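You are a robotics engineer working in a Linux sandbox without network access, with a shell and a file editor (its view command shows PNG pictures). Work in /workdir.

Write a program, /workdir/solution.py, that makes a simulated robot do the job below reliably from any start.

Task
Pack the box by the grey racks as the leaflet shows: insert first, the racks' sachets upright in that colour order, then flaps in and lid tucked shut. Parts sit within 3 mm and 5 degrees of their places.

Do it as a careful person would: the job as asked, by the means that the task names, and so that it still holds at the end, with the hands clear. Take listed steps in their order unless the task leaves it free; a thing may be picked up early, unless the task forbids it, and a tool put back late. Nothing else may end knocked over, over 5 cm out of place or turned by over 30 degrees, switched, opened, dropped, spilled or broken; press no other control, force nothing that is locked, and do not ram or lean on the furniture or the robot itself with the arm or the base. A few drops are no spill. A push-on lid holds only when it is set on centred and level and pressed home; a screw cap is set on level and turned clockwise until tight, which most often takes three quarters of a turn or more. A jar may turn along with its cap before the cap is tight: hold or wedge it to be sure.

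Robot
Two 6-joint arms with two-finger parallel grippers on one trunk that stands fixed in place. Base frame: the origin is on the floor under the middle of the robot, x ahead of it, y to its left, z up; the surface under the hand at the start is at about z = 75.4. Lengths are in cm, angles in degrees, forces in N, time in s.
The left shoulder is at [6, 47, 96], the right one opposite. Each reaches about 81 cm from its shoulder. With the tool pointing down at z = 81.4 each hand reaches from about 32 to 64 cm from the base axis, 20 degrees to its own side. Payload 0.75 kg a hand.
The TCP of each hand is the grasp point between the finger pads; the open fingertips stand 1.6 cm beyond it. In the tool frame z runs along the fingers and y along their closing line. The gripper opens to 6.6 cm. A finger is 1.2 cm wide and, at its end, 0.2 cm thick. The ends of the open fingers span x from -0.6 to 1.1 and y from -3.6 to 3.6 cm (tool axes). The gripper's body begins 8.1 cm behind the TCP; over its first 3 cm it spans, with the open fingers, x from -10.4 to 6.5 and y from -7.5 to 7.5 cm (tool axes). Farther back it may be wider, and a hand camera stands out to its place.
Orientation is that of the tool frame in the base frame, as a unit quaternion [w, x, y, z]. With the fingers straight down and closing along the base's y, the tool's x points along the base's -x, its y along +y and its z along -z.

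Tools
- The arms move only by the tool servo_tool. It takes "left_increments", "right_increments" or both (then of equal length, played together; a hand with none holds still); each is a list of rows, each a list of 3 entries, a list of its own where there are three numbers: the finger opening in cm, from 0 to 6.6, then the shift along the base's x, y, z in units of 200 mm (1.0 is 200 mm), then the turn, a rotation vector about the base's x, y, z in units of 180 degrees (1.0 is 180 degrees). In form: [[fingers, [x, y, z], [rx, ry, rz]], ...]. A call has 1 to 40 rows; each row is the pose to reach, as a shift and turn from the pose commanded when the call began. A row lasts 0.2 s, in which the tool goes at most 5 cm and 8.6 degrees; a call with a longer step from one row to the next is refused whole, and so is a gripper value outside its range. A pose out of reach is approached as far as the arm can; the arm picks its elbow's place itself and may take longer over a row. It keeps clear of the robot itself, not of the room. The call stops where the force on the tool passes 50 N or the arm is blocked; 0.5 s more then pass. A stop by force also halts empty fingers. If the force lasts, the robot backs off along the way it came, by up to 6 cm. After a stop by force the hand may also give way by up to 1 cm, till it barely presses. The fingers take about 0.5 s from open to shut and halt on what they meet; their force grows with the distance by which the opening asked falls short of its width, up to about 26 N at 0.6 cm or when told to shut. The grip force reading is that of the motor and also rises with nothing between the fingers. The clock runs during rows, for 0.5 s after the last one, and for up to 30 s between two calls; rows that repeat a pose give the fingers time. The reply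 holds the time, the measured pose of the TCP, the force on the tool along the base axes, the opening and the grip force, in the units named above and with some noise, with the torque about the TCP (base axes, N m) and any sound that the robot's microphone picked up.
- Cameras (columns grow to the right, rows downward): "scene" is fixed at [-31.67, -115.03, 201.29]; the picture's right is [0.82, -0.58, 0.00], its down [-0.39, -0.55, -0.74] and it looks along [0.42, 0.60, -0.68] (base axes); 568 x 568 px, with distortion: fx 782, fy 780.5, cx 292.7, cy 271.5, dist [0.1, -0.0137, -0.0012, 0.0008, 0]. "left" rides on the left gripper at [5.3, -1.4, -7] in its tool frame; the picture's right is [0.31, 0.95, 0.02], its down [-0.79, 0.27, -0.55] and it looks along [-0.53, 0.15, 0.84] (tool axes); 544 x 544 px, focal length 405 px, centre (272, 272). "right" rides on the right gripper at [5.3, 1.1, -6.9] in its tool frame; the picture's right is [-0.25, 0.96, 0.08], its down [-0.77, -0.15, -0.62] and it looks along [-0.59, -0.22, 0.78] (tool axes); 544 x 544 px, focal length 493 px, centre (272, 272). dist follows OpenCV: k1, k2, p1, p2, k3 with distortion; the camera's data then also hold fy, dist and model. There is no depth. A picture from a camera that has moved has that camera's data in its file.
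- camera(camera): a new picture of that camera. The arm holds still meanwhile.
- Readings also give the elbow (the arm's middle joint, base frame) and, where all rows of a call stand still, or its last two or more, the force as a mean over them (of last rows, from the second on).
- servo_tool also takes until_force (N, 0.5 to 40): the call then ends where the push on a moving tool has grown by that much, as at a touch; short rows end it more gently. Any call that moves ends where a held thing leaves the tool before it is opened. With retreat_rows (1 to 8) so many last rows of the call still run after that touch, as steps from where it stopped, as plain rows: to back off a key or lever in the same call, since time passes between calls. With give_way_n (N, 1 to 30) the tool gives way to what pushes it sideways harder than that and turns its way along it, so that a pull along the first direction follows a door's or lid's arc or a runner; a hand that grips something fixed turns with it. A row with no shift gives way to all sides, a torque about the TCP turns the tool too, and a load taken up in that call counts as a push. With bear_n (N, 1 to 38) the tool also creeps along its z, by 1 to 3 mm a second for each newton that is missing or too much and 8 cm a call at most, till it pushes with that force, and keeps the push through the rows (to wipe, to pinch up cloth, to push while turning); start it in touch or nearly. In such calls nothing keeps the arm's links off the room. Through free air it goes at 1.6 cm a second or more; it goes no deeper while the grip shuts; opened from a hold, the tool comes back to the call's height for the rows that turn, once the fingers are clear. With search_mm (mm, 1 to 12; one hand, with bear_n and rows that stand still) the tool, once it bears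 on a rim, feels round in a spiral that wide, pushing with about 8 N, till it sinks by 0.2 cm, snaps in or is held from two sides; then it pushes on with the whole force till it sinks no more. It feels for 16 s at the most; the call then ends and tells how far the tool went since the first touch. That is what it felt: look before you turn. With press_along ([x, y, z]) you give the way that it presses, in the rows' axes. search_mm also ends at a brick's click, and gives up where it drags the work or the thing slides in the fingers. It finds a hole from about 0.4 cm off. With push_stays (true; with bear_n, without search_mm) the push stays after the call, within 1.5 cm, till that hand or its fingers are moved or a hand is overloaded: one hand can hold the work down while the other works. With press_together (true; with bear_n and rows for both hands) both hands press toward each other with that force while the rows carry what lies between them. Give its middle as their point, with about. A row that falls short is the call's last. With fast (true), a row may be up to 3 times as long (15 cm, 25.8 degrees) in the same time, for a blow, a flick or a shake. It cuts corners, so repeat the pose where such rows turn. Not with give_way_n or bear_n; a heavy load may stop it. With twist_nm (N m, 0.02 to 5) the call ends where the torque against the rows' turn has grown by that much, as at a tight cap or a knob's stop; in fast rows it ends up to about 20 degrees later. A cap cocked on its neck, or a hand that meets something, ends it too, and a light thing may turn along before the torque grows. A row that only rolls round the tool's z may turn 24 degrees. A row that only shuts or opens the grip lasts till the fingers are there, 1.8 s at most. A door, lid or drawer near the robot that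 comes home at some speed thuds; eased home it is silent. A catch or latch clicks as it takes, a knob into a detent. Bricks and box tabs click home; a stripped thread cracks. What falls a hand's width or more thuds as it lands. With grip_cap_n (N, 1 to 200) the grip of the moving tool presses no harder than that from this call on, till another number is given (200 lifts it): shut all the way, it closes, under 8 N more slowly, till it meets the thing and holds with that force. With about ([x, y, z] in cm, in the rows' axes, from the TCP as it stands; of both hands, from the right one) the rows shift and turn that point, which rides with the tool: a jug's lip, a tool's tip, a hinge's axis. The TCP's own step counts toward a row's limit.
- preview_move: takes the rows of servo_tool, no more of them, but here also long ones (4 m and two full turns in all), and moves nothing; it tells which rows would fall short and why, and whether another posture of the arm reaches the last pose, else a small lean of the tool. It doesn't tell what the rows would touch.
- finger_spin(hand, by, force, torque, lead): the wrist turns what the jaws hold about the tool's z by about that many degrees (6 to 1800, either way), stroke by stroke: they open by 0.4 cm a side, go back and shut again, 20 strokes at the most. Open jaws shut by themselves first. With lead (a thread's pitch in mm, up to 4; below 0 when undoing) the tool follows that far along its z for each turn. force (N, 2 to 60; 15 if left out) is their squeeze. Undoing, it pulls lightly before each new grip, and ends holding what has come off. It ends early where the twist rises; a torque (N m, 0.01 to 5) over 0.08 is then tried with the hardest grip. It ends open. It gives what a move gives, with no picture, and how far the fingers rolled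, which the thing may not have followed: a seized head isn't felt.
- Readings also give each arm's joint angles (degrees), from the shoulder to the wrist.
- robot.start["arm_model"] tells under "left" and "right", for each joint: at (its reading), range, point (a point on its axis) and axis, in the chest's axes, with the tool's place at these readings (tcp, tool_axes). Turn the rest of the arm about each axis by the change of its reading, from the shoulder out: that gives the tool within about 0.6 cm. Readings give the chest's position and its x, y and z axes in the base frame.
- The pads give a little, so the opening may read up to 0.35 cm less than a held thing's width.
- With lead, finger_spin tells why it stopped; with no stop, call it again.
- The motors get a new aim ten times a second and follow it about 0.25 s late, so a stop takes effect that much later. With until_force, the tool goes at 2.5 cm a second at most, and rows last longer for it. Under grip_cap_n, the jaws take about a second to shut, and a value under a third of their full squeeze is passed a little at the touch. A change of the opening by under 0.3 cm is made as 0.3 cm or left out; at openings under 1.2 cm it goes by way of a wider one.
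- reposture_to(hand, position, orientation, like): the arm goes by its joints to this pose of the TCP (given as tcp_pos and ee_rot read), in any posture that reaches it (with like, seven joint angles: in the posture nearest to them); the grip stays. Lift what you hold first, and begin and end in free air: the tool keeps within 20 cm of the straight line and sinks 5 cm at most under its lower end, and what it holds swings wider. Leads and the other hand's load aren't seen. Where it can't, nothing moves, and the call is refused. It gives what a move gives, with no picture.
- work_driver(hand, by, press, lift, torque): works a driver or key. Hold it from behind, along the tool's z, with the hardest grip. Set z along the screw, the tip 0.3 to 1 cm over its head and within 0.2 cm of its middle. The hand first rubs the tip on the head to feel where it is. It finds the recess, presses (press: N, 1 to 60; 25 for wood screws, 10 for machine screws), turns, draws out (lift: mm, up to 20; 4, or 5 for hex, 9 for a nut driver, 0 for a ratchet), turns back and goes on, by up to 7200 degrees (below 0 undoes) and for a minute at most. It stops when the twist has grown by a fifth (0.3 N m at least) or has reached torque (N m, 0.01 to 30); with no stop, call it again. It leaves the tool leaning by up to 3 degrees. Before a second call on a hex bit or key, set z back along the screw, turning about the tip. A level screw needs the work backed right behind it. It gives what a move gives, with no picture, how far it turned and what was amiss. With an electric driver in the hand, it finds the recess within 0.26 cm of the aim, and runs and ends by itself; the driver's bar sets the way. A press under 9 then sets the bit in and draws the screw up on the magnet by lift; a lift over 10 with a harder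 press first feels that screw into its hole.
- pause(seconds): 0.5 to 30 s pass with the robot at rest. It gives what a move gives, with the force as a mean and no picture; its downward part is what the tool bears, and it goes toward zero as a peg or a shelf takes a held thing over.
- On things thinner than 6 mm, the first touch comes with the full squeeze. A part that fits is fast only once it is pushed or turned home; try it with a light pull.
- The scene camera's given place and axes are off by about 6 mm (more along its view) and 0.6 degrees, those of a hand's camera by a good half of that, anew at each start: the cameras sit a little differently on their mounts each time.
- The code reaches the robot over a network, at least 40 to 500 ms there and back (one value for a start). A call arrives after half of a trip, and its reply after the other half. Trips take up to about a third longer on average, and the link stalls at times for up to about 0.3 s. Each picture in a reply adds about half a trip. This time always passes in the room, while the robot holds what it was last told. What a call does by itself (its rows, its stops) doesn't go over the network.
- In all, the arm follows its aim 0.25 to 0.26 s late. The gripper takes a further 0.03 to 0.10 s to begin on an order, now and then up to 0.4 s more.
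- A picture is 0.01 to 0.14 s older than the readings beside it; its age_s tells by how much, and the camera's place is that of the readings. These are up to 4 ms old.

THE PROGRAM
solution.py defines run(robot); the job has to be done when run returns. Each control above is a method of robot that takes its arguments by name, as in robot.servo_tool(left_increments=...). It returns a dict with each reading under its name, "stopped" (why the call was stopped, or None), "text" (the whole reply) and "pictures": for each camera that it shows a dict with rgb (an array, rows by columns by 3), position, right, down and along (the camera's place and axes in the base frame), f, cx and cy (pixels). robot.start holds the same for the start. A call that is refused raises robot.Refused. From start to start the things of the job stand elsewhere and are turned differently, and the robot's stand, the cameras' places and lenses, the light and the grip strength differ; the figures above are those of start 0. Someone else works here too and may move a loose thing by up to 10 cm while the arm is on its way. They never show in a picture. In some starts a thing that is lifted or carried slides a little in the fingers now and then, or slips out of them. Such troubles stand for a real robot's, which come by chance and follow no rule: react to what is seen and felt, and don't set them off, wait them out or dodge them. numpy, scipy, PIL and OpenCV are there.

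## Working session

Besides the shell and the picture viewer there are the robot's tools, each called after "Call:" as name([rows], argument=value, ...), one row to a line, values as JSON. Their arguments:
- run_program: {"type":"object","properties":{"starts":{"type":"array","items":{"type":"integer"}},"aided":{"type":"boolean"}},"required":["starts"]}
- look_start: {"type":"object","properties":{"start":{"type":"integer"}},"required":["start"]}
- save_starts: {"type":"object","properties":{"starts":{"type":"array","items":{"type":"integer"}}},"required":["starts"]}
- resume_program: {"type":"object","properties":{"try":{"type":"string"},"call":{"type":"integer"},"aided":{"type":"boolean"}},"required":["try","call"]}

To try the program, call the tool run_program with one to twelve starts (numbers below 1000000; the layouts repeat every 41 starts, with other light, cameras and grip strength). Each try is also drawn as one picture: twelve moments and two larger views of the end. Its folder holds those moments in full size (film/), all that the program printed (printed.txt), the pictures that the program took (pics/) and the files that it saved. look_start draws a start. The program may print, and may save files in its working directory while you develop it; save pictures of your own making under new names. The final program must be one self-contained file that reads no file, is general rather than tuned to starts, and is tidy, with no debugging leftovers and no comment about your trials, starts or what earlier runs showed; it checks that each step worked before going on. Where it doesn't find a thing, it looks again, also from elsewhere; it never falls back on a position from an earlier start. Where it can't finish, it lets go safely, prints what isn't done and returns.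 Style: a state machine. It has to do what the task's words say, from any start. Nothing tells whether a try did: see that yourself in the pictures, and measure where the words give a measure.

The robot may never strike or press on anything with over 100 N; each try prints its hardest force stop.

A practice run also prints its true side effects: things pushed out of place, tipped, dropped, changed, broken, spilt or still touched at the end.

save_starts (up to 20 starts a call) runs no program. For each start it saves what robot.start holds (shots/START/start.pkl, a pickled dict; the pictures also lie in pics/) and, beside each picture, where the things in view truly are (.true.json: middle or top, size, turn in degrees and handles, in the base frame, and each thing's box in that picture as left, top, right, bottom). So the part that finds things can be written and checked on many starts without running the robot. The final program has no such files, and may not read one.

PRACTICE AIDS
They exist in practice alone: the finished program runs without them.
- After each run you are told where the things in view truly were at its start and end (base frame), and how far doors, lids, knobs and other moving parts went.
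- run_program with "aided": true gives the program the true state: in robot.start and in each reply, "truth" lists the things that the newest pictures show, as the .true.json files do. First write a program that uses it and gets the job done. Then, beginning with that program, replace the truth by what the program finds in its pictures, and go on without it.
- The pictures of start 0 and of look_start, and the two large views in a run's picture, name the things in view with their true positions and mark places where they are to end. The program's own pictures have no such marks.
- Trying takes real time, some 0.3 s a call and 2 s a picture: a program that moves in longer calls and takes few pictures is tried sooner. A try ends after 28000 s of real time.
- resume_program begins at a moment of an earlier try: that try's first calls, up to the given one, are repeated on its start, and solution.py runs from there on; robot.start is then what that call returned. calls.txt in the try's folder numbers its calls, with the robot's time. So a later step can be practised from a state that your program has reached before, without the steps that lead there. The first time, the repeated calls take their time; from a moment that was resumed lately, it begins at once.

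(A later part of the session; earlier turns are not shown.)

```bash
cd /workdir && cat dev/x7.py dev/x8.py dev/xl.py dev/rec.py dev/build.py
```

```text
def _go(rig):
    def go(h,*p,**k):
        while rig.go(h,*p,**k):
            here=rig.world.hand(h);p=p[int(np.argmin([norm(gap(here,q)[0]) for q in p])):]
    return go
def _x(self):
    rig=self.rig;W=self.world;S=self.scene;robot=rig.robot;go=_go(rig);k=W.scale
    def at(*p): return S.in_box(shift(*p))
    def strad(p,f,lean,pitch,yaw=90,tip=(.5,1.6),s=1): return at(*p)@rot_z(s*(90-yaw))@rot_y(-lean)@pointing(-s*90,pitch)@shift(-tip[0],-s*f*3.3,-tip[1])
    for h,x,R in (('left',-1,pointing(-30,20)),('right',-3,rot_x(25)@pointing(-15,35))):
        s=SIDE[h]
        tip=lambda y,z:at(x,s*y,z)@R@shift(-.76,0,-1.6)
        S.travel(h,tip(10,11),tip(9.8,7.9),opening=0)
        go(h,tip(7.2,8.1),tip(6.3,7.8),tip(5.8,7.2),tip(5.7,6.6),speed=2.5,touching=True); ang(self,'flap down',h=h)
        if h=='left':
            go(h,tip(5.7,9),tip(9,13),speed=6)
            hook=lambda a,r,y=6.9:strad(apply(lid_pose(a),[-r,y,0]),1,0,45,tip=(0,-1))
            S.travel(h,moved(hook(127,7,12),(0,0,3)),opening=6.6)
    h='left'
    go(h,hook(127,7),hook(100,7),hook(82,6.5),speed=6); ang(self,'hook','left')
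    def Wp(x,z,w,lean,y=5.8): return strad((x,y,z),-w/6.6,lean,20,tip=(.76,1.6))
    go(h,Wp(-1.4,8.6,6.6,27),speed=5)
    go(h,Wp(-1.4,6.6,6.6,27),speed=3,touching=True); ang(self,'W down','left')
    for w,l in ((5.8,33),(5.0,36)):
        go(h,Wp(-1.4,6.6,w,l),speed=2.5,opening=w,touching=True)
    ang(self,'W %.1f'%w,'left')
    top=lambda y,z:at(-1.5,-y,z)@R@shift(-.27,0,-1.6)
    go('right',tip(5.7,7.5),tip(10,8.5),top(11,14),speed=6)
    w,l=4,35
    go(h,Wp(-1.4,6.6,w,l),speed=2.5,opening=w,touching=True);ang(self,'W %.1f'%w,'left')
    go('right',top(5,14),top(5,12.3),speed=6); ang(self,'over','left')
    go(h,Wp(-1.4,7.3,w,l),Wp(-1.4,8,w,l,10),speed=4);go(h,strad((-2,14,13),-1,0,45)); ang(self,'out','right')
    go('right',top(5,7.5),speed=4); ang(self,'low','right')
    go('right',top(5,14),speed=6); ang(self,'free','right')
    S.face('right',at(-2,0,5)[:3,3],[(d,yaw_of(S.box)+a,15) for a in(30,20) for d in(24,27,30)])
    W.loosen('box',.5);S.shapes['box']=BOX_BODY;S.spot('box',S.look('right'))
    snapshot(self,'y')
    return 'y' if 'FAIL' not in ''.join(_REC.lines) else 'done'
def _y(self):
    rig=self.rig;W=self.world;S=self.scene;robot=rig.robot;go=_go(rig);k=W.scale
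    def at(*p): return S.in_box(shift(*p))
    def strad(p,f,lean,pitch,yaw=90,tip=(.5,1.6),s=1): return at(*p)@rot_z(s*(90-yaw))@rot_y(-lean)@pointing(-s*90,pitch)@shift(-tip[0],-s*f*3.3,-tip[1])
    T=lambda x,z,y=1:at(x,y,z)@pointing(-75,40)@shift(-.27,0,-1.6)
    def F(p,yaw=0,dx=0,dz=0,low=False):
        R=rot_z(-yaw)@rot_x(24)@pointing(0,15)
        return at(p[0]+dx,1.5-2.7*low,p[2]+dz)@R@shift(.6,1.5 if low else -1.5,-1.6+.55*low)
    def pt(psi,b,s):
        v=apply(tuck_pose(0,b),[-s,0,0])-LID_HINGE
        return apply(lid_pose(psi),[-norm(v),0,0])
    def log(t): ang(self,t,'right');note('   F',apply(inv(S.box)@W.hand('right'),[-.6,1.5,1.6])/k)
    go('right',F([-10,0,12]),opening=3)
    go('left',T(7,11),T(7,5.6),speed=8,opening=0);go('left',T(6.2,5.6),speed=2)
    psi=27.4-5.8;E=lambda b:pt(psi,b,TUCK_LENGTH)
    go('right',F(E(38),0,-1.5,low=True),speed=5);rig.settle('right',F(E(38),0,-.6,low=True));log('F0')
    go('right',F(E(38),low=True),F(E(60),low=True),speed=2,touching=True);log('60')
    go('right',F(E(78),2,.1,low=True),speed=2,touching=True);log('78')
    go('right',F(E(82),10,.1,low=True),speed=2,touching=True);log('82')
    go('right',F(pt(psi+2,96,1.1),28,.2),speed=2,touching=True);log('H')
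    for p in (14,8,4,0,-2):
        go('right',F(pt(p,100,1.1),28,.35),speed=2,touching=True);log('p%d'%p)
    go('left',T(7,5.6),T(7,10),T(0,10,2),T(0,7.3,2),speed=5);log('T')
    go('right',F([-8,0,7.5],28),speed=3);log('F off')
    for z in (6.8,6.2,5.6):
        go('left',T(0,z,2),speed=2,touching=True);ang(self,'T%.1f'%z,'right')
    go('left',T(0,12,2),speed=4);ang(self,'end','right')
    sach(self,'s')
    return 'done'
Job.x=_x;Job.y=_y
def _fine(rig,hand,point,goals,speed=2.0):
    W=rig.world;arm=rig.arms[hand]
    def path(hand,poses,speed):
        q=arm.joints.copy();out=[];here=apply(W.hand(hand),point)
        for g in goals:
            for p in np.linspace(here,g,int(norm(g-here)/(.2*speed))+2)[1:]:
                for _ in range(3):
                    f=lambda q:apply(W.hand(hand,q),point)
                    J=np.array([f(q+.01*np.eye(6)[i])-f(q) for i in (0,3,4)]).T/.01
                    q=q.copy();q[[0,3,4]]+=np.linalg.solve(J,p-f(q))
                out.append(q)
            here=g
        return out
    rig.path=path
    try: return rig.go(hand,None,speed=speed,touching=True)
    finally: del rig.path
def _y(self):
    rig=self.rig;W=self.world;S=self.scene;robot=rig.robot;go=_go(rig);k=W.scale
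    def at(*p): return S.in_box(shift(*p))
    R=shift(z=5.9)@pointing(-75,40)@shift(-.27,0,-1.6)
    T=lambda dx,dz=0:at(6.0+dx,-1,dz)@R
    def F(p,tx,pitch,dx=0,dz=0): return at(p[0]+dx,0,p[2]+dz)@pointing(0,pitch)@shift(-tx,0,-1.6)
    pol=lambda a,r:apply(lid_pose(a),[-r,0,0])
    fine=lambda *ps,speed=2:_fine(rig,'right',[-.21,-3.3,1.6],[at(*p)[:3,3] for p in ps],speed)
    now=lambda n:true_things('variety box '+n)[0]['now']
    def log(t):
        c=apply(inv(S.box)@W.hand('right'),[-.21,-3.3,1.6])/k;v=apply(inv(S.box)@W.hand('right'),[-.21,-3.3,1.6])/k-LID_HINGE;b=true_things('variety box')[0]
        u=apply(inv(tuck_pose(now('lid'),100-now('tuck flap'))),c-[(b['centre'][0]-37.4)/k,0,0])
        note(t,'lid',now('lid'),'b',100-now('tuck flap'),'al',90+now('lid')-100+now('tuck flap'),'| a',float(np.degrees(np.arctan2(v[2],-v[0]))),'r',float(norm(v[::2])),'y',float(c[1]),'s,n',u[::2]*[-1,1],b['centre'],b['yaw'],b['tilt'],apply(inv(S.box)@W.hand('left'),[.27,0,1.6])/k,turn_of(inv(S.box@pointing(0,0))@W.hand('right')))
    def edge():
        v=apply(tuck_pose(now('lid'),100-now('tuck flap')),[-TUCK_LENGTH,0,0])-LID_HINGE;return np.degrees(np.arctan2(v[2],-v[0]))
    go('right',F(pol(22,11.8),.3,50,-5,6),opening=0)
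    go('left',T(1.5,5),T(1.5),speed=8,opening=0);rig.settle('left',T(1));go('left',T(-.1),speed=2)
    robot.camera(camera='right');log('stop')
    for pitch,r in ((20,9.7),(24,9.5)):
        def G(a,r,roll=31,h=.7):
            p=pol(a,r);return at(p[0]+dx,-.5,p[2]-h)@rot_x(roll)@pointing(-15,pitch)@shift(.21,3.3,-1.6)
        dx=(true_things('variety box')[0]['centre'][0]-37.4)/k
        a=edge();note('TRIAL',pitch,float(a))
        go('right',G(a+10,15),G(a,13.5),speed=5,opening=6.6);a=edge();log('F0 %.1f'%a)
        go('right',G(a,10.6),speed=3,touching=True);log('in')
        go('right',G(a/2+3,10),G(6,r),speed=3,touching=True);log('down')
        go('right',G(0,r,h=.4),speed=3,touching=True);log('rim');robot.camera(camera='right')
        for roll in (22,14,8,2,-3):
            go('right',G(0,r+.3,roll,h=.1),speed=3,touching=True);log('roll %d'%roll)
        robot.camera(camera='right')
        go('right',G(5,10.5,0,0),G(10,14,0,0),speed=3);robot.pause(seconds=1);log('off')
        if now('tuck flap')<30: break
    go('right',G(25,18,0,0),speed=6);robot.camera(camera='right');log('end');sach(self,'s')
    return 'done'
Job.y=_y
def ang(self,tag,cam='scene',h='left'):
    rig=self.rig;W=self.world;S=self.scene
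    r=rig.robot.camera(camera=cam)
    f=next((q for _,_,q in _REC.log[::-1] if 'left_wrist_force' in q))
    note(tag,*['%s %s'%(t['name'][12:15],t['now']) for t in sorted(r['truth'],key=lambda t:t['name']) if 'now' in t and t['name'].startswith('variety')],*[(t['centre'],t['yaw'],t['tilt']) for t in true_things('variety box',r)],
         *[apply(inv(S.box)@W.hand(h),[.76,s*rig.arms[h].width/2,1.6])[::2]/W.scale for s in(-1,1)],f['left_wrist_force'],f['right_wrist_force'])
def sach(self,tag,cam='scene'):
    r=self.rig.robot.camera(camera=cam) if cam else None
    if not true_things('variety box',r): return note(tag,'no box')
    b=true_things('variety box',r)[0];k=b['size'][0]/14
    B=pose((0,0,b['yaw']+90),b['centre'])@shift(z=-3.3*k)
    def lean(t):
        c=apply(inv(B),t['corners']);return np.degrees(np.arctan(np.linalg.lstsq(np.c_[c[:,[2,0]],np.ones(4)],c[:,1],rcond=None)[0][0]))
    ss=sorted([(*apply(inv(B),t['centre']),lean(t)) for t in true_things('sachet',r)],key=lambda s:-s[1])
    note(tag,' '.join('(%.2f %.2f %d)'%(x,wrap(y-.5*RIB_PITCH*k,RIB_PITCH*k),t) for x,y,z,t in ss if abs(y)<7.5 and abs(x)<5))


# ---- development recorder
import pickle as _pickle, traceback as _tb, time as _time
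class _Rec:
    def __init__(s, robot):
        s._r = robot; s.start = robot.start; s.Refused = robot.Refused; s.log = [('start', {}, robot.start)]; s.lines = []; s.t = 0
    def __getattr__(s, name):
        def call(**kw):
            try: r = getattr(s._r, name)(**kw)
            except s.Refused as e:
                s.log.append((name, kw, {'refused': str(e)})); note('REFUSED', e); raise
            s.log.append((name, kw, r)); s.t = r.get('time_s', s.t)
            if r.get('stopped'): note('STOPPED', r['stopped'])
            odd = [l for l in r.get('text', '').split('\n') if not l.startswith(('left_', 'right_', 'time_s', 'chest', 'taken', 'left joints', 'right joints', 'truth'))]
            if odd: note('TEXT', odd)
            return r
        return call
_REC = None
def note(*a):
    with np.printoptions(precision=2, suppress=True, linewidth=200):
        _REC.lines.append('[%d %.0fs] ' % (len(_REC.log) - 1, _REC.t) + ' '.join('%.2f' % x if isinstance(x, float) else str(x) for x in a))
def true_things(name, r=None):
    r = r or next(r for _, _, r in _REC.log[::-1] if r.get('truth'))
    return [t for t in r.get('truth', []) if t['name'].endswith(name)]
_measure = World.measure
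def _m(self, name, picture, *a, **k):
    f = _measure(self, name, picture, *a, **k)
    note('  measure', name, picture.hand, *((float(f.support), f.count, f.change) if f else ('FAIL',)), '->', self.x[self.part[name]], 'z', float(self.table), 'k %.3f' % self.scale)
    if f: mark(picture, f.pose, a[0])
    return f
World.measure = _m
import io as _io, base64 as _b64, zlib as _zl
_c = [[x, 0, z] for x, z in ((-SACHET_X, 0), (SACHET_X, 0), (SACHET_X, -5.9), (-SACHET_X, -5.9))]
_SACH = Shape([[_c[i], _c[(i + 1) % 4]] for i in range(4)], step=.3)
def mark(picture, T, shape=_SACH):
    r = next(r for _, k, r in _REC.log[::-1] if k.get('camera') == picture.hand)
    r.setdefault('marks', []).append(picture.outline(shape, T)[1])
def compare(job, name, T):
    rs = [r for _, _, r in _REC.log[::-1] if r.get('truth')]
    if not rs: return
    b = next(t for r in rs for t in true_things('variety box', r)); k = b['size'][0] / 14
    B = pose((0, 0, b['yaw'] + 90), b['centre']) @ shift(z=-3.3 * k)
    mine = apply(inv(job.scene.box), T[:3, 3]); c = [apply(inv(B), t['centre']) for t in true_things(name, rs[0])]
    note('  CMP', name, 'mine', mine, 'true-mine', min(c, key=lambda c: norm(c - mine)) - mine if c else None)
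class _P(_pickle.Pickler):
    def persistent_id(s, o):
        if o is _REC: return '_REC'
        if isinstance(o, type) and globals().get(o.__name__) is o and o is not Rotation: return o.__name__
class _U(_pickle.Unpickler):
    def persistent_load(s, n): return globals()[n]
_SNAPS = {}
def snapshot(job, state):
    f = _io.BytesIO(); _P(f).dump(job); _SNAPS[len(_REC.log) - 1] = (state, f.getvalue())
    if state != 'next_part': note('==', state, *([job.sachet.slot, job.sachet.hand] if job.sachet else []))
_RESUME = None
def _resume(robot):
    job = _U(_io.BytesIO(_zl.decompress(_b64.b64decode(_RESUME[1])))).load(); job.run(_RESUME[0])
_run = _resume if _RESUME else run
def run(robot):
    global _REC
    _REC = _Rec(robot); t0 = _time.time(); c0 = _time.process_time()
    try: _run(_REC)
    except BaseException:
        note(_tb.format_exc()); print(_tb.format_exc()[-300:])
    finally:
        note('real', _time.time() - t0, 'cpu', _time.process_time() - c0)
        if not getattr(robot, 'replay', False) is True:
            _pickle.dump(_REC.log, open('log.pkl', 'wb')); _pickle.dump(_SNAPS, open('snaps.pkl', 'wb')); open('notes.txt', 'w').write('\n'.join(_REC.lines) + '\n')
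# build.py [final] | [extra.py ...] [resume RUN CALL [STATE]]
import sys,glob,pickle,zlib,base64
a=sys.argv[1:];s=''.join(open(f).read() for f in sorted(glob.glob('/workdir/src/*.py')))
if a[:1]==['final']: s=''.join(l for l in s.splitlines(True) if not l.rstrip().endswith('#D'))
else:
    while a and a[0].endswith('.py'): s+='\n\n'+open(a.pop(0)).read()
    r=open('/workdir/dev/rec.py').read()
    if a:
        st,b=pickle.load(open(glob.glob('/workdir/runs/'+a[1]+'*')[0]+'/snaps.pkl','rb'))[int(a[2])]
        r=r.replace('_RESUME = None','_RESUME = (%r, %r)'%((a[3:]+[st])[0],base64.b64encode(zlib.compress(b))))
    s+=r
compile(s,'solution.py','exec');open('/workdir/solution.py','w').write(s)
```

```bash
cd /workdir && cat src/60_scene.py src/70_job.py
```

```text
# ---------------------------------------------------------------- the scene

@dataclass
class Sighting:
    """A pose as a camera saw it, so that it gains from all that is learnt of the arm later."""
    hand: str
    joints: np.ndarray
    seen: np.ndarray


@dataclass(eq=False)
class Sachet:
    hand: str
    hue: float
    sighting: Sighting
    colour: str = None
    slot: int = None
    in_rack: bool = True
    packed: bool = False


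OCTAHEDRON = 1.25 * np.vstack([np.eye(3), -np.eye(3)])


class Scene:
    """Knows where everything is, looks at it and takes the hands safely past it."""

    def __init__(self, rig):
        self.rig, self.world = rig, rig.world
        self.racks, self.sachets, self.known = {}, [], set()
        self.leaflet = self.insert_in_box = None
        self.loads = {hand: np.zeros((0, 4)) for hand in HANDS}
        self.shapes = {"box": EMPTY_BOX, "insert": INSERT}
        self.lid = LID_OPEN

    @property
    def box(self):
        return self.world.thing("box")

    def in_box(self, T):
        return self.box @ scaled(T, self.world.scale)

    def where(self, sighting, height=0.0):
        """A sighting as an upright pose at this nominal height."""
        T = self.world.unview(sighting, sighting.seen)
        return pose((0, 0, yaw_of(T)), (*T[:2, 3], self.world.table + height * self.world.scale))

    def top_of(self, sachet):
        return self.where(sachet.sighting, RACK_FLOOR + SACHET_HEIGHT)

    def leaflet_foot(self):
        """The leaflet's pose and its own scale, which follows from its standing on the table."""
        eye, T = self.world.camera(self.leaflet)[:3, 3], self.world.unview(self.leaflet, self.leaflet.seen)
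        stretch = (eye[2] - self.world.table) / (eye[2] - T[2, 3])
        return pose((0, 0, yaw_of(T)), eye + stretch * (T[:3, 3] - eye)), stretch * self.world.scale

    # -- what is in the way

    def leaflet_block(self):
        foot, scale = self.leaflet_foot()
        return block(foot @ rot_y(LEAFLET_LEAN), (0, -LEAFLET_Y * scale, 0), (4, LEAFLET_Y * scale, LEAFLET_TOP * scale))

    def part_blocks(self, headroom=0.0):
        """The racks and the parts that stand outside the box."""
        blocks = [block(self.where(rack), (-4, -7.8, 0), (4, 7.8, 3)) for rack in self.racks.values()]
        blocks += [block(self.top_of(sachet), (-4.7, -0.3, -6), (4.7, 0.3, headroom))
                   for sachet in self.sachets if sachet.in_rack]
        if "insert" in self.known:
            blocks.append(block(self.world.thing("insert"), (-5, -6.8, 0), (5, 6.8, 2.8 + headroom)))
        return blocks

    def obstacles(self, hand):
        other, scale = OTHER[hand], self.world.scale
        blocks = self.part_blocks() + [block(shift(z=self.world.table), (0, -90, -9), (90, 90, 0))]
        blocks += [block(shift(*ball[:3]), (0, 0, 0), (0, 0, 0), ball[3] + 1)
                   for ball in placed(self.world.hand(other), self.balls(other))]
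        if self.leaflet:
            blocks.append(self.leaflet_block())
        if "box" in self.known:
            blocks += [block(self.box, scale * np.array([-5.3, -8.2, 0]), scale * np.array([5.3, 8.2, 8.8])),
                       lid_block(self.box, scale, self.lid)]
        else:
            blocks.append(block(shift(z=self.world.table), (28, -20, 0), (70, 25, 18)))
        return blocks

    def balls(self, hand):
        return np.vstack([hand_balls(self.rig.arms[hand].width), self.loads[hand]])

    def travel(self, hand, goal, *then, **how):
        """Take a hand to the goal by the clearest of several ways, then straight through further poses."""
        here, arm, balls, blocks = self.world.hand(hand), self.rig.arms[hand], self.balls(hand), self.obstacles(hand)
        pitch = -np.degrees(np.arcsin((here[2, 0] + goal[2, 0]) / 2))
        middle = shift(*(here[:3, 3] + goal[:3, 3]) / 2) @ pointing((yaw_of(here) + yaw_of(goal)) / 2, pitch)
        routes = [[middle, goal]]
        for rise, back in itertools.product((0, 4, 9, 15), (0, 6, 12)):
            top = max(here[2, 3], goal[2, 3]) + rise
            routes.append([moved(T, (x, 0, top - T[2, 3])) for T, x in ((here, 0), (middle, -back), (goal, 0))] + [goal])

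        def cost(route):
            way = along([here] + route)
            room = clearance(np.array([placed(T, balls) for T in way]), blocks)
            return lack(room, 1.6).sum() + 0.03 * len(way) + 10 * lack(min(map(arm.slack_in_reach, way)), 0.7)

        for route in sorted(routes, key=cost)[:4]:
            if self.rig.path(hand, route, 16) is not None:
                if cost(route) > 3: note('  TIGHT travel', hand, float(cost(route)))  #D
                return self.rig.go(hand, *route, *then, **how)
        raise Trouble(f"the {hand} hand finds no way")

    def park(self, hand):
        y = self.where(self.racks[hand])[1, 3] + SIDE[hand] * 8
        self.travel(hand, shift(25, y, 104) @ pointing(0, 0), opening=6.6)

    # -- looking

    def aimed(self, hand, target, distance, heading, pitch):
        """The tool pose whose camera sees the target between the fingertips, along this heading."""
        eye = self.rig.arms[hand].mount[:3, 3]
        ray = unit([0.9, 0, 1.6] - eye)
        x, y, _ = apply(pointing(0, pitch), ray)
        turn = pointing(heading - np.degrees(np.arctan2(y, x)), pitch)
        return shift(*target - apply(turn, eye + distance * ray)) @ turn

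    def face(self, hand, target, views, avoid=()):
        """Take the first of the views (distance, heading, pitch) that has room and is within reach."""
        blocks, arm = self.obstacles(hand) + list(avoid), self.rig.arms[hand]
        poses = [self.aimed(hand, target, *view) for view in views]
        costs = [lack(clearance(placed(T, hand_balls(6.6)), blocks), 2) + lack(arm.slack_in_reach(T), 2) + 0.02 * i
                 for i, T in enumerate(poses)]
        if min(costs) > 2.5:
            raise Trouble(f"the {hand} hand has no room for a view")
        self.travel(hand, poses[np.argmin(costs)], opening=6.6)

    def look(self, hand):
        """A picture in which the other hand is masked."""
        picture, other = self.rig.look(hand), OTHER[hand]
        T = inv(self.world.camera(picture)) @ self.world.hand(other)
        for ball in placed(T, hand_balls(self.rig.arms[other].width)):
            if ball[2] > 2 * ball[3]:
                picture.cover(ball[:3] + ball[3] * OCTAHEDRON)
        return picture

    def spot(self, name, picture, reach=0.0, turn=40):
        """Learn a thing's place from a picture, searching within reach if it isn't where it was."""
        world, shape = self.world, self.shapes[name]
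        if name == "box" and name in self.known and world.measure(name, picture, shape, 0.74 if reach else 0.6):
            return True
        if not reach:
            return False
        fit, quality = search_shape(picture, shape, world.view(picture, world.thing(name)),
                                    (reach, reach, 0, 0, 0, turn), PAST_INSERT if name == "insert" else None)
        note('  search', name, float(quality))  #D
        if quality < 0.66:
            return False
        if name not in self.known or not world.measure(name, picture, shape, fit.support - 0.06, (3, 2, 1.2), fit.pose):
            world.put(name, world.unview(picture, fit.pose), 3)
            return name not in self.known or bool(world.measure(name, picture, shape, 0.66, (3, 2, 1.2), fit.pose))
        return True

    def locate(self, name, hand, distance=27, heading=0, pitch=-5):
        """Look at the box or the insert until it is where it was expected, in the middle of the picture."""
        height, misses = 7 if name == "box" else 1.5, 0
        for _ in range(6):
            before = self.world.thing(name)
            aside = [(0, 0), (0, 0), (0, 8), (0, -8), (-8, 0), (8, 0)][misses]
            views = itertools.product(distance + 7 * bool(misses) + np.array([0, 4, -3, 8]),
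                                      heading - SIDE[hand] * np.array([0, 25, 50]), pitch + np.array([0, 10, 20, 30]))
            self.face(hand, before[:3, 3] + (*aside, height), views)
            if not self.spot(name, self.look(hand), 12):
                misses += 1
            elif norm(gap(before, self.world.thing(name))[0]) < 2.5 and not misses:
                return self.world.thing(name)
            else:
                misses = 0
        raise Trouble(f"the {name} can't be seen")

    def find_rack(self, hand):
        for x, y in ((27, 21), (27, 31), (27, 10), (35, 21), (20, 21), (34, 32), (34, 10)):
            self.travel(hand, shift(x, SIDE[hand] * y, 106) @ pointing(0, -8))
            picture = self.look(hand)
            below = self.world.view(picture, shift(x + 12, SIDE[hand] * y, self.world.table))
            seen, quality = search_rack(picture, below, (15, 12, 0, 0, 0, 45))
            note('  rack', hand, float(quality))  #D
            if quality > 0.7:
                self.racks[hand] = Sighting(hand, picture.joints, seen)
                return
        raise Trouble(f"the {hand} rack can't be found")

    def find(self, name, hands, guess):
        """Search for the box or the insert round a guess until two pictures agree."""
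        world, turn = self.world, 180 if name == "box" else 90
        for aside, hand in itertools.product(((0, 0), (-6, 0), (6, 0), (0, 8), (0, -8)), hands):
            world.put(name, shift(*guess + (*aside, 0)), 3)
            self.park(OTHER[hand])
            for distance in (36, 30, 33):
                before = world.thing(name)
                views = itertools.product((distance, distance + 5), (0, -SIDE[hand] * 30), (-5, 8, 20))
                self.face(hand, before[:3, 3] + (0, 0, 5 if name == "box" else 1), views)
                if not self.spot(name, self.look(hand), 12, turn):
                    break
                by, turned = gap(before, world.thing(name))
                if distance != 36 and norm(by) < 2 and abs(wrap(turned[2], 2 * turn)) < 8:
                    self.known.add(name)
                    return hand
        raise Trouble(f"the {name} can't be found")

    def find_sachets(self, hand):
        """The five sachets of a rack, seen at a slant so that their faces show."""
        for heading, pitch in ((55, 5), (70, 12), (40, 15)):
            rack = self.where(self.racks[hand])
            views = itertools.product((29, 33), yaw_of(rack) + SIDE[hand] * heading * np.array([-1, -0.7, 1]), [pitch])
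            self.face(hand, rack[:3, 3] + (0, 0, 4), views)
            picture, found = self.look(hand), []
            seen, _ = search_rack(picture, self.world.view(picture, rack), (10, 10, 0, 0, 0, 20))
            self.racks[hand] = Sighting(hand, picture.joints, seen)
            for slot, out in enumerate((0.5, 0, 0, 0, -0.5)):
                seat, spans = seen @ rack_seat(slot) @ shift(y=out), (2.7, 1.1 + abs(out), 0, 0, 0, 8)
                T, quality = max((search_sachet(picture, hue, seat, spans) for hue in HUES.values()), key=lambda m: m[1])
                hue, _ = hue_at(picture, apply(T, lattice(np.linspace(-4, 4, 30), 0, [-0.25, -0.45])))
                note('  sachet', hand, slot, float(quality), float(hue)); mark(picture, T)  #D
                if quality > 0.2:
                    found.append(Sachet(hand, hue, Sighting(hand, picture.joints, T)))
            if len(found) == 5:
                return found
        raise Trouble(f"the {hand} rack doesn't show five sachets")

    def read_leaflet(self):
        """The colour order, from the icons in the corners of the leaflet's steps 3 to 7."""
        icons = np.array([[(1 - step % 4) * LEAFLET_CELL + 1.15, LEAFLET_ROWS[step // 4] - 1] for step in range(2, 7)])
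        window = lattice(np.arange(-0.9, 1, 0.07), np.arange(-0.9, 1, 0.07), 0)[:, :2]
        guess, hues = shift(*self.where(self.racks["right"])[:3, 3] + (10, -10, 0)), {}
        for heading, pitch in ((0, 35), (-10, 40), (10, 30), (-20, 35), (15, 42), (0, 28)):
            unread = [i for i in range(5) if i not in hues]
            foot = self.leaflet_foot()[0] if self.leaflet else guess
            target = apply(foot, on_leaflet(icons[unread].mean(0) * [0.8, 1] - [0, 5]))
            self.face("right", target, [(distance, heading, pitch) for distance in (38, 34, 42)])
            picture = self.look("right")
            fit, quality = search_shape(picture, LEAFLET, self.world.view(picture, foot), (7, 12, 3, 0, 0, 12), PAST_LEAFLET)
            note('  leaflet', float(quality)); mark(picture, fit.pose, LEAFLET)  #D
            if quality < 0.62:
                continue
            self.leaflet = Sighting("right", picture.joints, fit.pose)
            for i in unread:
                points = apply(fit.pose, on_leaflet(icons[i] + window))
                if picture.shows(picture.project(points)).all():
                    hues[i] = icon_hue(picture, points)
            if len(hues) == 5:
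                note('  icons', np.array([hues[i] for i in range(5)]))  #D
                return name_colours([hues[i] for i in range(5)], 1)
        raise Trouble("the leaflet can't be read")


# ---------------------------------------------------------------- the job

GRIP_CAP = 9


class Job:
    """The state machine. Each state is a method that gives the name of the next one."""

    def __init__(self, robot):
        self.rig = Rig(robot)
        self.world, self.scene = self.rig.world, Scene(self.rig)
        self.sachet = self.grip = None

    def move(self, hand, *poses, **how):
        stopped = self.rig.go(hand, *poses, **how)
        if stopped:
            raise Trouble(f"the {hand} hand was stopped: {stopped}")

    def planner(self):
        scene = self.scene
        front = min(scene.where(rack)[0, 3] for rack in scene.racks.values()) - 4
        return Planner(self.rig.arms, self.world.scale, scene.leaflet_block(), scene.part_blocks(headroom=9), front)

    def insert_top(self):
        T = self.world.thing("insert")
        return pose((0, 0, wrap(yaw_of(T) + 25, 180) - 25), T[:3, 3] + (0, 0, RIB_TOP * self.world.scale))

    def seat(self, sachet):
        """The pose in which a sachet is to end."""
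        x, y, _ = self.scene.insert_in_box[:3, 3]
        return self.scene.in_box(pose((0, 0, yaw_of(self.scene.insert_in_box)), (x / 2, y, 0)) @ box_seat(sachet.slot))

    def survey(self):
        scene = self.scene
        self.rig.go_both({hand: [shift(27, SIDE[hand] * 21, 106) @ pointing(0, -8)] for hand in HANDS}, opening=6.6)
        for hand in HANDS:
            scene.find_rack(hand)
        order = scene.read_leaflet()
        left, right = (scene.where(scene.racks[hand])[:3, 3] for hand in HANDS)
        first = scene.find("box", HANDS[::-1], (left + right) / 2 + (7, 0, 0))
        for hand in (first, OTHER[first]):
            scene.locate("box", hand, 26, -SIDE[hand] * 10, -8)
            scene.locate("box", hand, 27, -SIDE[hand] * 65, 22)
            scene.park(hand)
        scene.find("insert", ["left"], left + (14, 0, 0))
        scene.sachets = scene.find_sachets("left") + scene.find_sachets("right")
        for sachet, colour in zip(scene.sachets, name_colours([sachet.hue for sachet in scene.sachets], 2)):
            sachet.colour = colour
        scene.sachets.sort(key=lambda sachet: order.index(sachet.colour))
        for slot, sachet in enumerate(scene.sachets):
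            sachet.slot = slot
        note(order, [s.colour[0] + s.hand[0] for s in scene.sachets])  #D
        return "place_box"

    def place_box(self):
        """Slide the box to where both hands reach into it."""
        scene, scale = self.scene, self.world.scale
        moves = [(sachet.hand, scene.top_of(sachet), scaled(box_seat(sachet.slot), scale))
                 for sachet in scene.sachets if not sachet.packed]
        if "insert" in scene.known:
            moves.append(("left", self.insert_top(), shift(z=RIB_TOP)))
        plan = self.planner().place_for(scene.box, moves)
        if plan:
            hand, route = plan
            note('  plan', hand, route[-1][:2, 3], float(yaw_of(route[-1])))  #D
            before = scene.box
            scene.park(OTHER[hand])
            if norm(gap(before, scene.locate("box", hand))[0]) > 1:
                return "place_box"
            grips = [wall_grip(T, scale, hand) for T in [scene.box] + route]
            scene.travel(hand, moved(grips[0], (0, 0, 5)), opening=3)
            self.move(hand, grips[0], speed=6)
            self.rig.settle(hand, grips[0], 0.3, 0.2)
            self.rig.grip(hand, 0, grip_cap_n=GRIP_CAP)
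            self.move(hand, *[moved(T, (0, 0, 0.3)) for T in grips], speed=6)
            self.move(hand, grips[-1], speed=4)
            self.rig.grip(hand, 3)
            self.move(hand, moved(grips[-1], (0, 0, 6)))
            self.world.put("box", route[-1], 1)
            scene.locate("box", hand)
            scene.park(hand)
        return "next_part"

    def next_part(self):
        if self.scene.insert_in_box is None:
            return "take_insert"
        self.sachet = next((sachet for sachet in self.scene.sachets if not sachet.packed), None)
        return "take_sachet" if self.sachet else "fold_flaps"

    def take_insert(self):
        """Grip the insert across its five middle ribs."""
        scene, world, scale = self.scene, self.world, self.world.scale
        scene.locate("insert", "left", 24, yaw_of(self.insert_top()))
        pitch, _ = self.planner().pitch_for("left", self.insert_top(), scene.in_box(shift(z=RIB_TOP)), scene.box)
        span = (4 * RIB_PITCH + 0.55) * scale
        scene.travel("left", tips_at(self.insert_top() @ shift(-2.5), 0, pitch, -2.5), opening=span + 0.35)
        if not world.measure("insert", scene.look("left"), INSERT, 0.65, (12, 8, 5, 3, 2)):
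            raise Trouble("the insert isn't under the hand")
        above = tips_at(self.insert_top(), 0, pitch, -0.7)
        self.move("left", above, speed=5)
        self.rig.settle("left", above)
        self.move("left", tips_at(self.insert_top(), 0, pitch, RIB_BITE), speed=3)
        width = self.rig.grip("left", 0, grip_cap_n=GRIP_CAP)
        note('  width', float(width), float(span))  #D
        if abs(width - span + 0.1) > 0.45:
            raise Trouble("the fingers missed the insert's ribs")
        self.grip = inv(world.hand("left")) @ self.insert_top() @ shift(z=-RIB_TOP * scale)
        scene.known.discard("insert")
        scene.loads["left"] = placed(self.grip, balls_at(lattice(np.linspace(-5, 5, 4), np.linspace(-6.8, 6.8, 5), 0)))
        self.move("left", moved(world.hand("left"), (0, 0, 10.5)), speed=8)
        return "set_insert"

    def watch(self, hand, T, tool):
        """Turn a hand's camera on the pose T from the box's side, clear of the other hand at the pose tool."""
        avoid = [block(shift(*ball[:3]), (0, 0, -8), (0, 0, 3), ball[3]) for ball in placed(tool, BODY_BALLS)]
        views = [(distance, yaw_of(self.scene.box) - SIDE[hand] * heading, pitch)
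                 for heading in (82, 70, 58, 46, 35) for pitch in (32, 22) for distance in (26, 30)]
        self.scene.face(hand, T[:3, 3], views, avoid)

    def set_insert(self):
        scene, world = self.scene, self.world

        def holding(height, back=0.0):
            return scene.in_box(shift(back, 0, height)) @ inv(self.grip)

        self.watch("right", scene.in_box(shift(z=7.5)), holding(7.5))
        if not scene.spot("box", scene.look("right"), 12):
            raise Trouble("the box can't be seen")
        scene.travel("left", holding(10.5))
        for height in (9.4, 7.4):
            self.move("left", holding(height), speed=5)
            self.rig.settle("left", holding(height))
            for hand, doubt in (("left", spread(0.2, 0.15, 0.2, 1, 3, 1)), ("right", spread(0.15, 0.05, 0.15, 0.5, 1, 0.5))):
                picture = scene.look(hand)
                fit = fit_shape(picture, INSERT, world.view(picture, world.hand("left") @ self.grip), doubt, (6, 4, 3, 2, 1.5))
                note('  held', hand, float(fit.support), fit.change); mark(picture, fit.pose, INSERT)  #D
                picture.cover(apply(fit.pose, np.vstack([lattice([-INSERT_X, INSERT_X], [-INSERT_Y, INSERT_Y], 0),
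                                                         lattice([-RIB_X, RIB_X], [-INSERT_Y, INSERT_Y], RIB_TOP)])))
                scene.spot("box", picture)
                if fit.support > 0.6:
                    self.grip = inv(world.hand("left")) @ world.unview(picture, fit.pose)
                elif hand == "left":
                    raise Trouble("the insert isn't in the hand")
            compare(self, 'insert', world.hand("left") @ self.grip @ shift(z=1.35))  #D
        self.rig.settle("left", holding(7.3, 0.12))
        self.move("left", holding(5.8, 0.12), holding(4), holding(0.3), speed=3)
        self.rig.settle("left", holding(0.25), 0.15)
        scene.look("right"); compare(self, 'insert', world.hand("left") @ self.grip @ shift(z=1.35))  #D
        self.rig.grip("left", (4 * RIB_PITCH + 0.55) * world.scale + 0.4)
        scene.loads["left"] = np.zeros((0, 4))
        self.move("left", moved(world.hand("left"), (0, 0, 2)), speed=3, rest=0)
        self.move("left", moved(world.hand("left"), (0, 0, 8)))
        return "check_insert"

    def check_insert(self):
        scene, world = self.scene, self.world
        scene.shapes["box"] = OPEN_BOX
        scene.face("left", scene.in_box(shift(z=4))[:3, 3],
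                   itertools.product((24, 27, 21), [yaw_of(scene.box)], (-15, -8, 0)))
        picture = scene.look("left")
        world.loosen("box", 0.2)
        if not scene.spot("box", picture, 12):
            raise Trouble("the box can't be seen")
        floor = world.view(picture, scene.in_box(shift(z=0.1)))
        fit = fit_shape(picture, RIBS, floor, spread(0.15, 0.15, 0.1, 0.5, 0.5, 1), (4, 3, 2, 1.2))
        note('  insert in box', float(fit.support), fit.change); mark(picture, fit.pose, RIBS)  #D
        compare(self, 'insert', world.unview(picture, fit.pose) @ shift(z=1.35))  #D
        if fit.support < 0.6:
            raise Trouble("the insert doesn't lie in the box")
        scene.insert_in_box = nudged(np.eye(4), fit.change)
        return "next_part"

    def sight_sachet(self, sachet, views, spans):
        scene, hand = self.scene, sachet.hand
        top = scene.top_of(sachet)
        scene.face(hand, top[:3, 3] - (0, 0, 1), [(d, yaw_of(top) + heading, p) for d, heading, p in views])
        picture = scene.look(hand)
        T, quality = search_sachet(picture, sachet.hue, self.world.view(picture, top), spans)
        note('  sight', float(quality), difference(self.world.view(picture, top), T)); mark(picture, T)  #D
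        if quality < 0.2:
            raise Trouble(f"a {sachet.colour} sachet isn't where it was")
        sachet.sighting = Sighting(hand, picture.joints, T)

    def take_sachet(self):
        scene, world, sachet, hand = self.scene, self.world, self.sachet, self.sachet.hand
        pitch, _ = self.planner().pitch_for(hand, scene.top_of(sachet), self.seat(sachet), scene.box)
        if norm(gap(world.hand(OTHER[hand]), scene.box)[0][:2]) < 14:
            scene.park(OTHER[hand])
        slants = [(d, SIDE[hand] * heading, 8) for heading in (-55, -40, 55) for d in (22, 26)]
        self.sight_sachet(sachet, slants, (2, 1.2, 0, 0, 0, 6))
        self.sight_sachet(sachet, itertools.product((17, 21, 25), [-SIDE[hand] * 15], (5, 15)), (0, 0.9, 0, 0, 0, 4))
        hover = moved(self.seat(sachet), (0, 0, SACHET_HOVER))
        self.watch(OTHER[hand], hover @ shift(z=-4.5), tips_at(hover, 0, pitch, SACHET_BITE))
        top = scene.top_of(sachet)
        scene.travel(hand, tips_at(top, 0, pitch, -2.5), opening=2)
        self.move(hand, tips_at(top, 0, pitch, -0.6), speed=5, rest=0)
        self.move(hand, tips_at(top, 0, pitch, SACHET_BITE), speed=4)
        self.rig.settle(hand, tips_at(top, 0, pitch, SACHET_BITE), 0.12, 0.2)
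        width = self.rig.grip(hand, 0, grip_cap_n=GRIP_CAP)
        note('  pitch', pitch, 'width', float(width))  #D
        self.grip, sachet.in_rack = inv(world.hand(hand)) @ top, False
        scene.loads[hand] = placed(self.grip, balls_at(lattice(np.linspace(-4.7, 4.7, 5), 0, [0, -3, -6]), 0.2))
        self.move(hand, moved(world.hand(hand), (0, 0, 3)), speed=5, rest=0)
        self.move(hand, moved(world.hand(hand), (0, 0, SACHET_CARRY - 3.8)), speed=12, rest=0)
        return "set_sachet"

    def set_sachet(self):
        scene, world, sachet, hand = self.scene, self.world, self.sachet, self.sachet.hand

        def holding(height):
            return moved(self.seat(sachet), (0, 0, height)) @ inv(self.grip)

        scene.travel(hand, holding(SACHET_CARRY), speed=12)
        for _ in range(3):
            self.move(hand, holding(SACHET_HOVER), speed=5)
            picture = scene.look(hand); mark(picture, world.view(picture, scene.box), OPEN_BOX); mark(picture, world.view(picture, world.hand(hand) @ self.grip))  #D
            picture = scene.look(OTHER[hand])
            held = world.view(picture, world.hand(hand) @ self.grip)
            T, quality = search_sachet(picture, sachet.hue, held, (2, 0, 1.2, 0, 12, 0), SACHET_HEIGHT)
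            note('  held', float(quality), difference(held, T)); mark(picture, T)  #D
            if quality < 0.2:
                raise Trouble(f"the {sachet.colour} sachet isn't in the hand")
            picture.cover(apply(T, lattice([-SACHET_X, SACHET_X], 0, [0, -SACHET_HEIGHT])))
            if not scene.spot("box", picture, 12):
                raise Trouble("the box can't be seen")
            change = difference(world.hand(hand) @ self.grip, world.unview(picture, T)) * [1, 0, 1, 0, 1, 0]
            self.grip = nudged(self.grip, change)
            compare(self, 'sachet', world.hand(hand) @ self.grip @ shift(z=-2.95 * world.scale))  #D
            if norm(change[:3]) < 0.8 and abs(change[4]) < 3:
                break
        self.rig.settle(hand, holding(SACHET_HOVER - 0.3), 0.15, 0.3)
        self.move(hand, holding(3.3), speed=5)
        self.rig.settle(hand, holding(3.2), 0.08, 0.3)
        self.move(hand, holding(0.2), speed=3)
        scene.look(OTHER[hand]); compare(self, 'sachet', world.hand(hand) @ self.grip @ shift(z=-2.95 * world.scale))  #D
        self.rig.grip(hand, 0.8)
        scene.loads[hand] = np.zeros((0, 4))
        self.move(hand, moved(world.hand(hand), (0, 0, 2)), speed=4, rest=0)
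        self.move(hand, moved(world.hand(hand), (0, 0, 5)), rest=0)
        return "check_sachet"

    def check_sachet(self):
        scene, world, sachet, hand = self.scene, self.world, self.sachet, self.sachet.hand
        world.loosen("box", 0.05)
        picture = scene.look(OTHER[hand])
        scene.spot("box", picture, 12)
        seat = world.view(picture, self.seat(sachet))
        T, quality = search_sachet(picture, sachet.hue, seat, (0.6, 0.5, 0, 0, 0, 0), 1.0)
        note('  seated', float(quality), difference(seat, T)); mark(picture, T)  #D
        compare(self, 'sachet', self.seat(sachet) @ shift(z=-2.95 * world.scale))  #D
        sachet.packed = True
        return "next_part"

    def fold_flaps(self):
        self.scene.park("right"); self.scene.locate("box", "left", 24, yaw_of(self.scene.box), -12)  #D
        self.scene.park("left")  #D
        return "done"

    def run(self, state="survey"):
        while state != "done":
            snapshot(self, state)  #D
            state = getattr(self, state)()
        snapshot(self, state)  #D


def run(robot):
    Job(robot).run()
```

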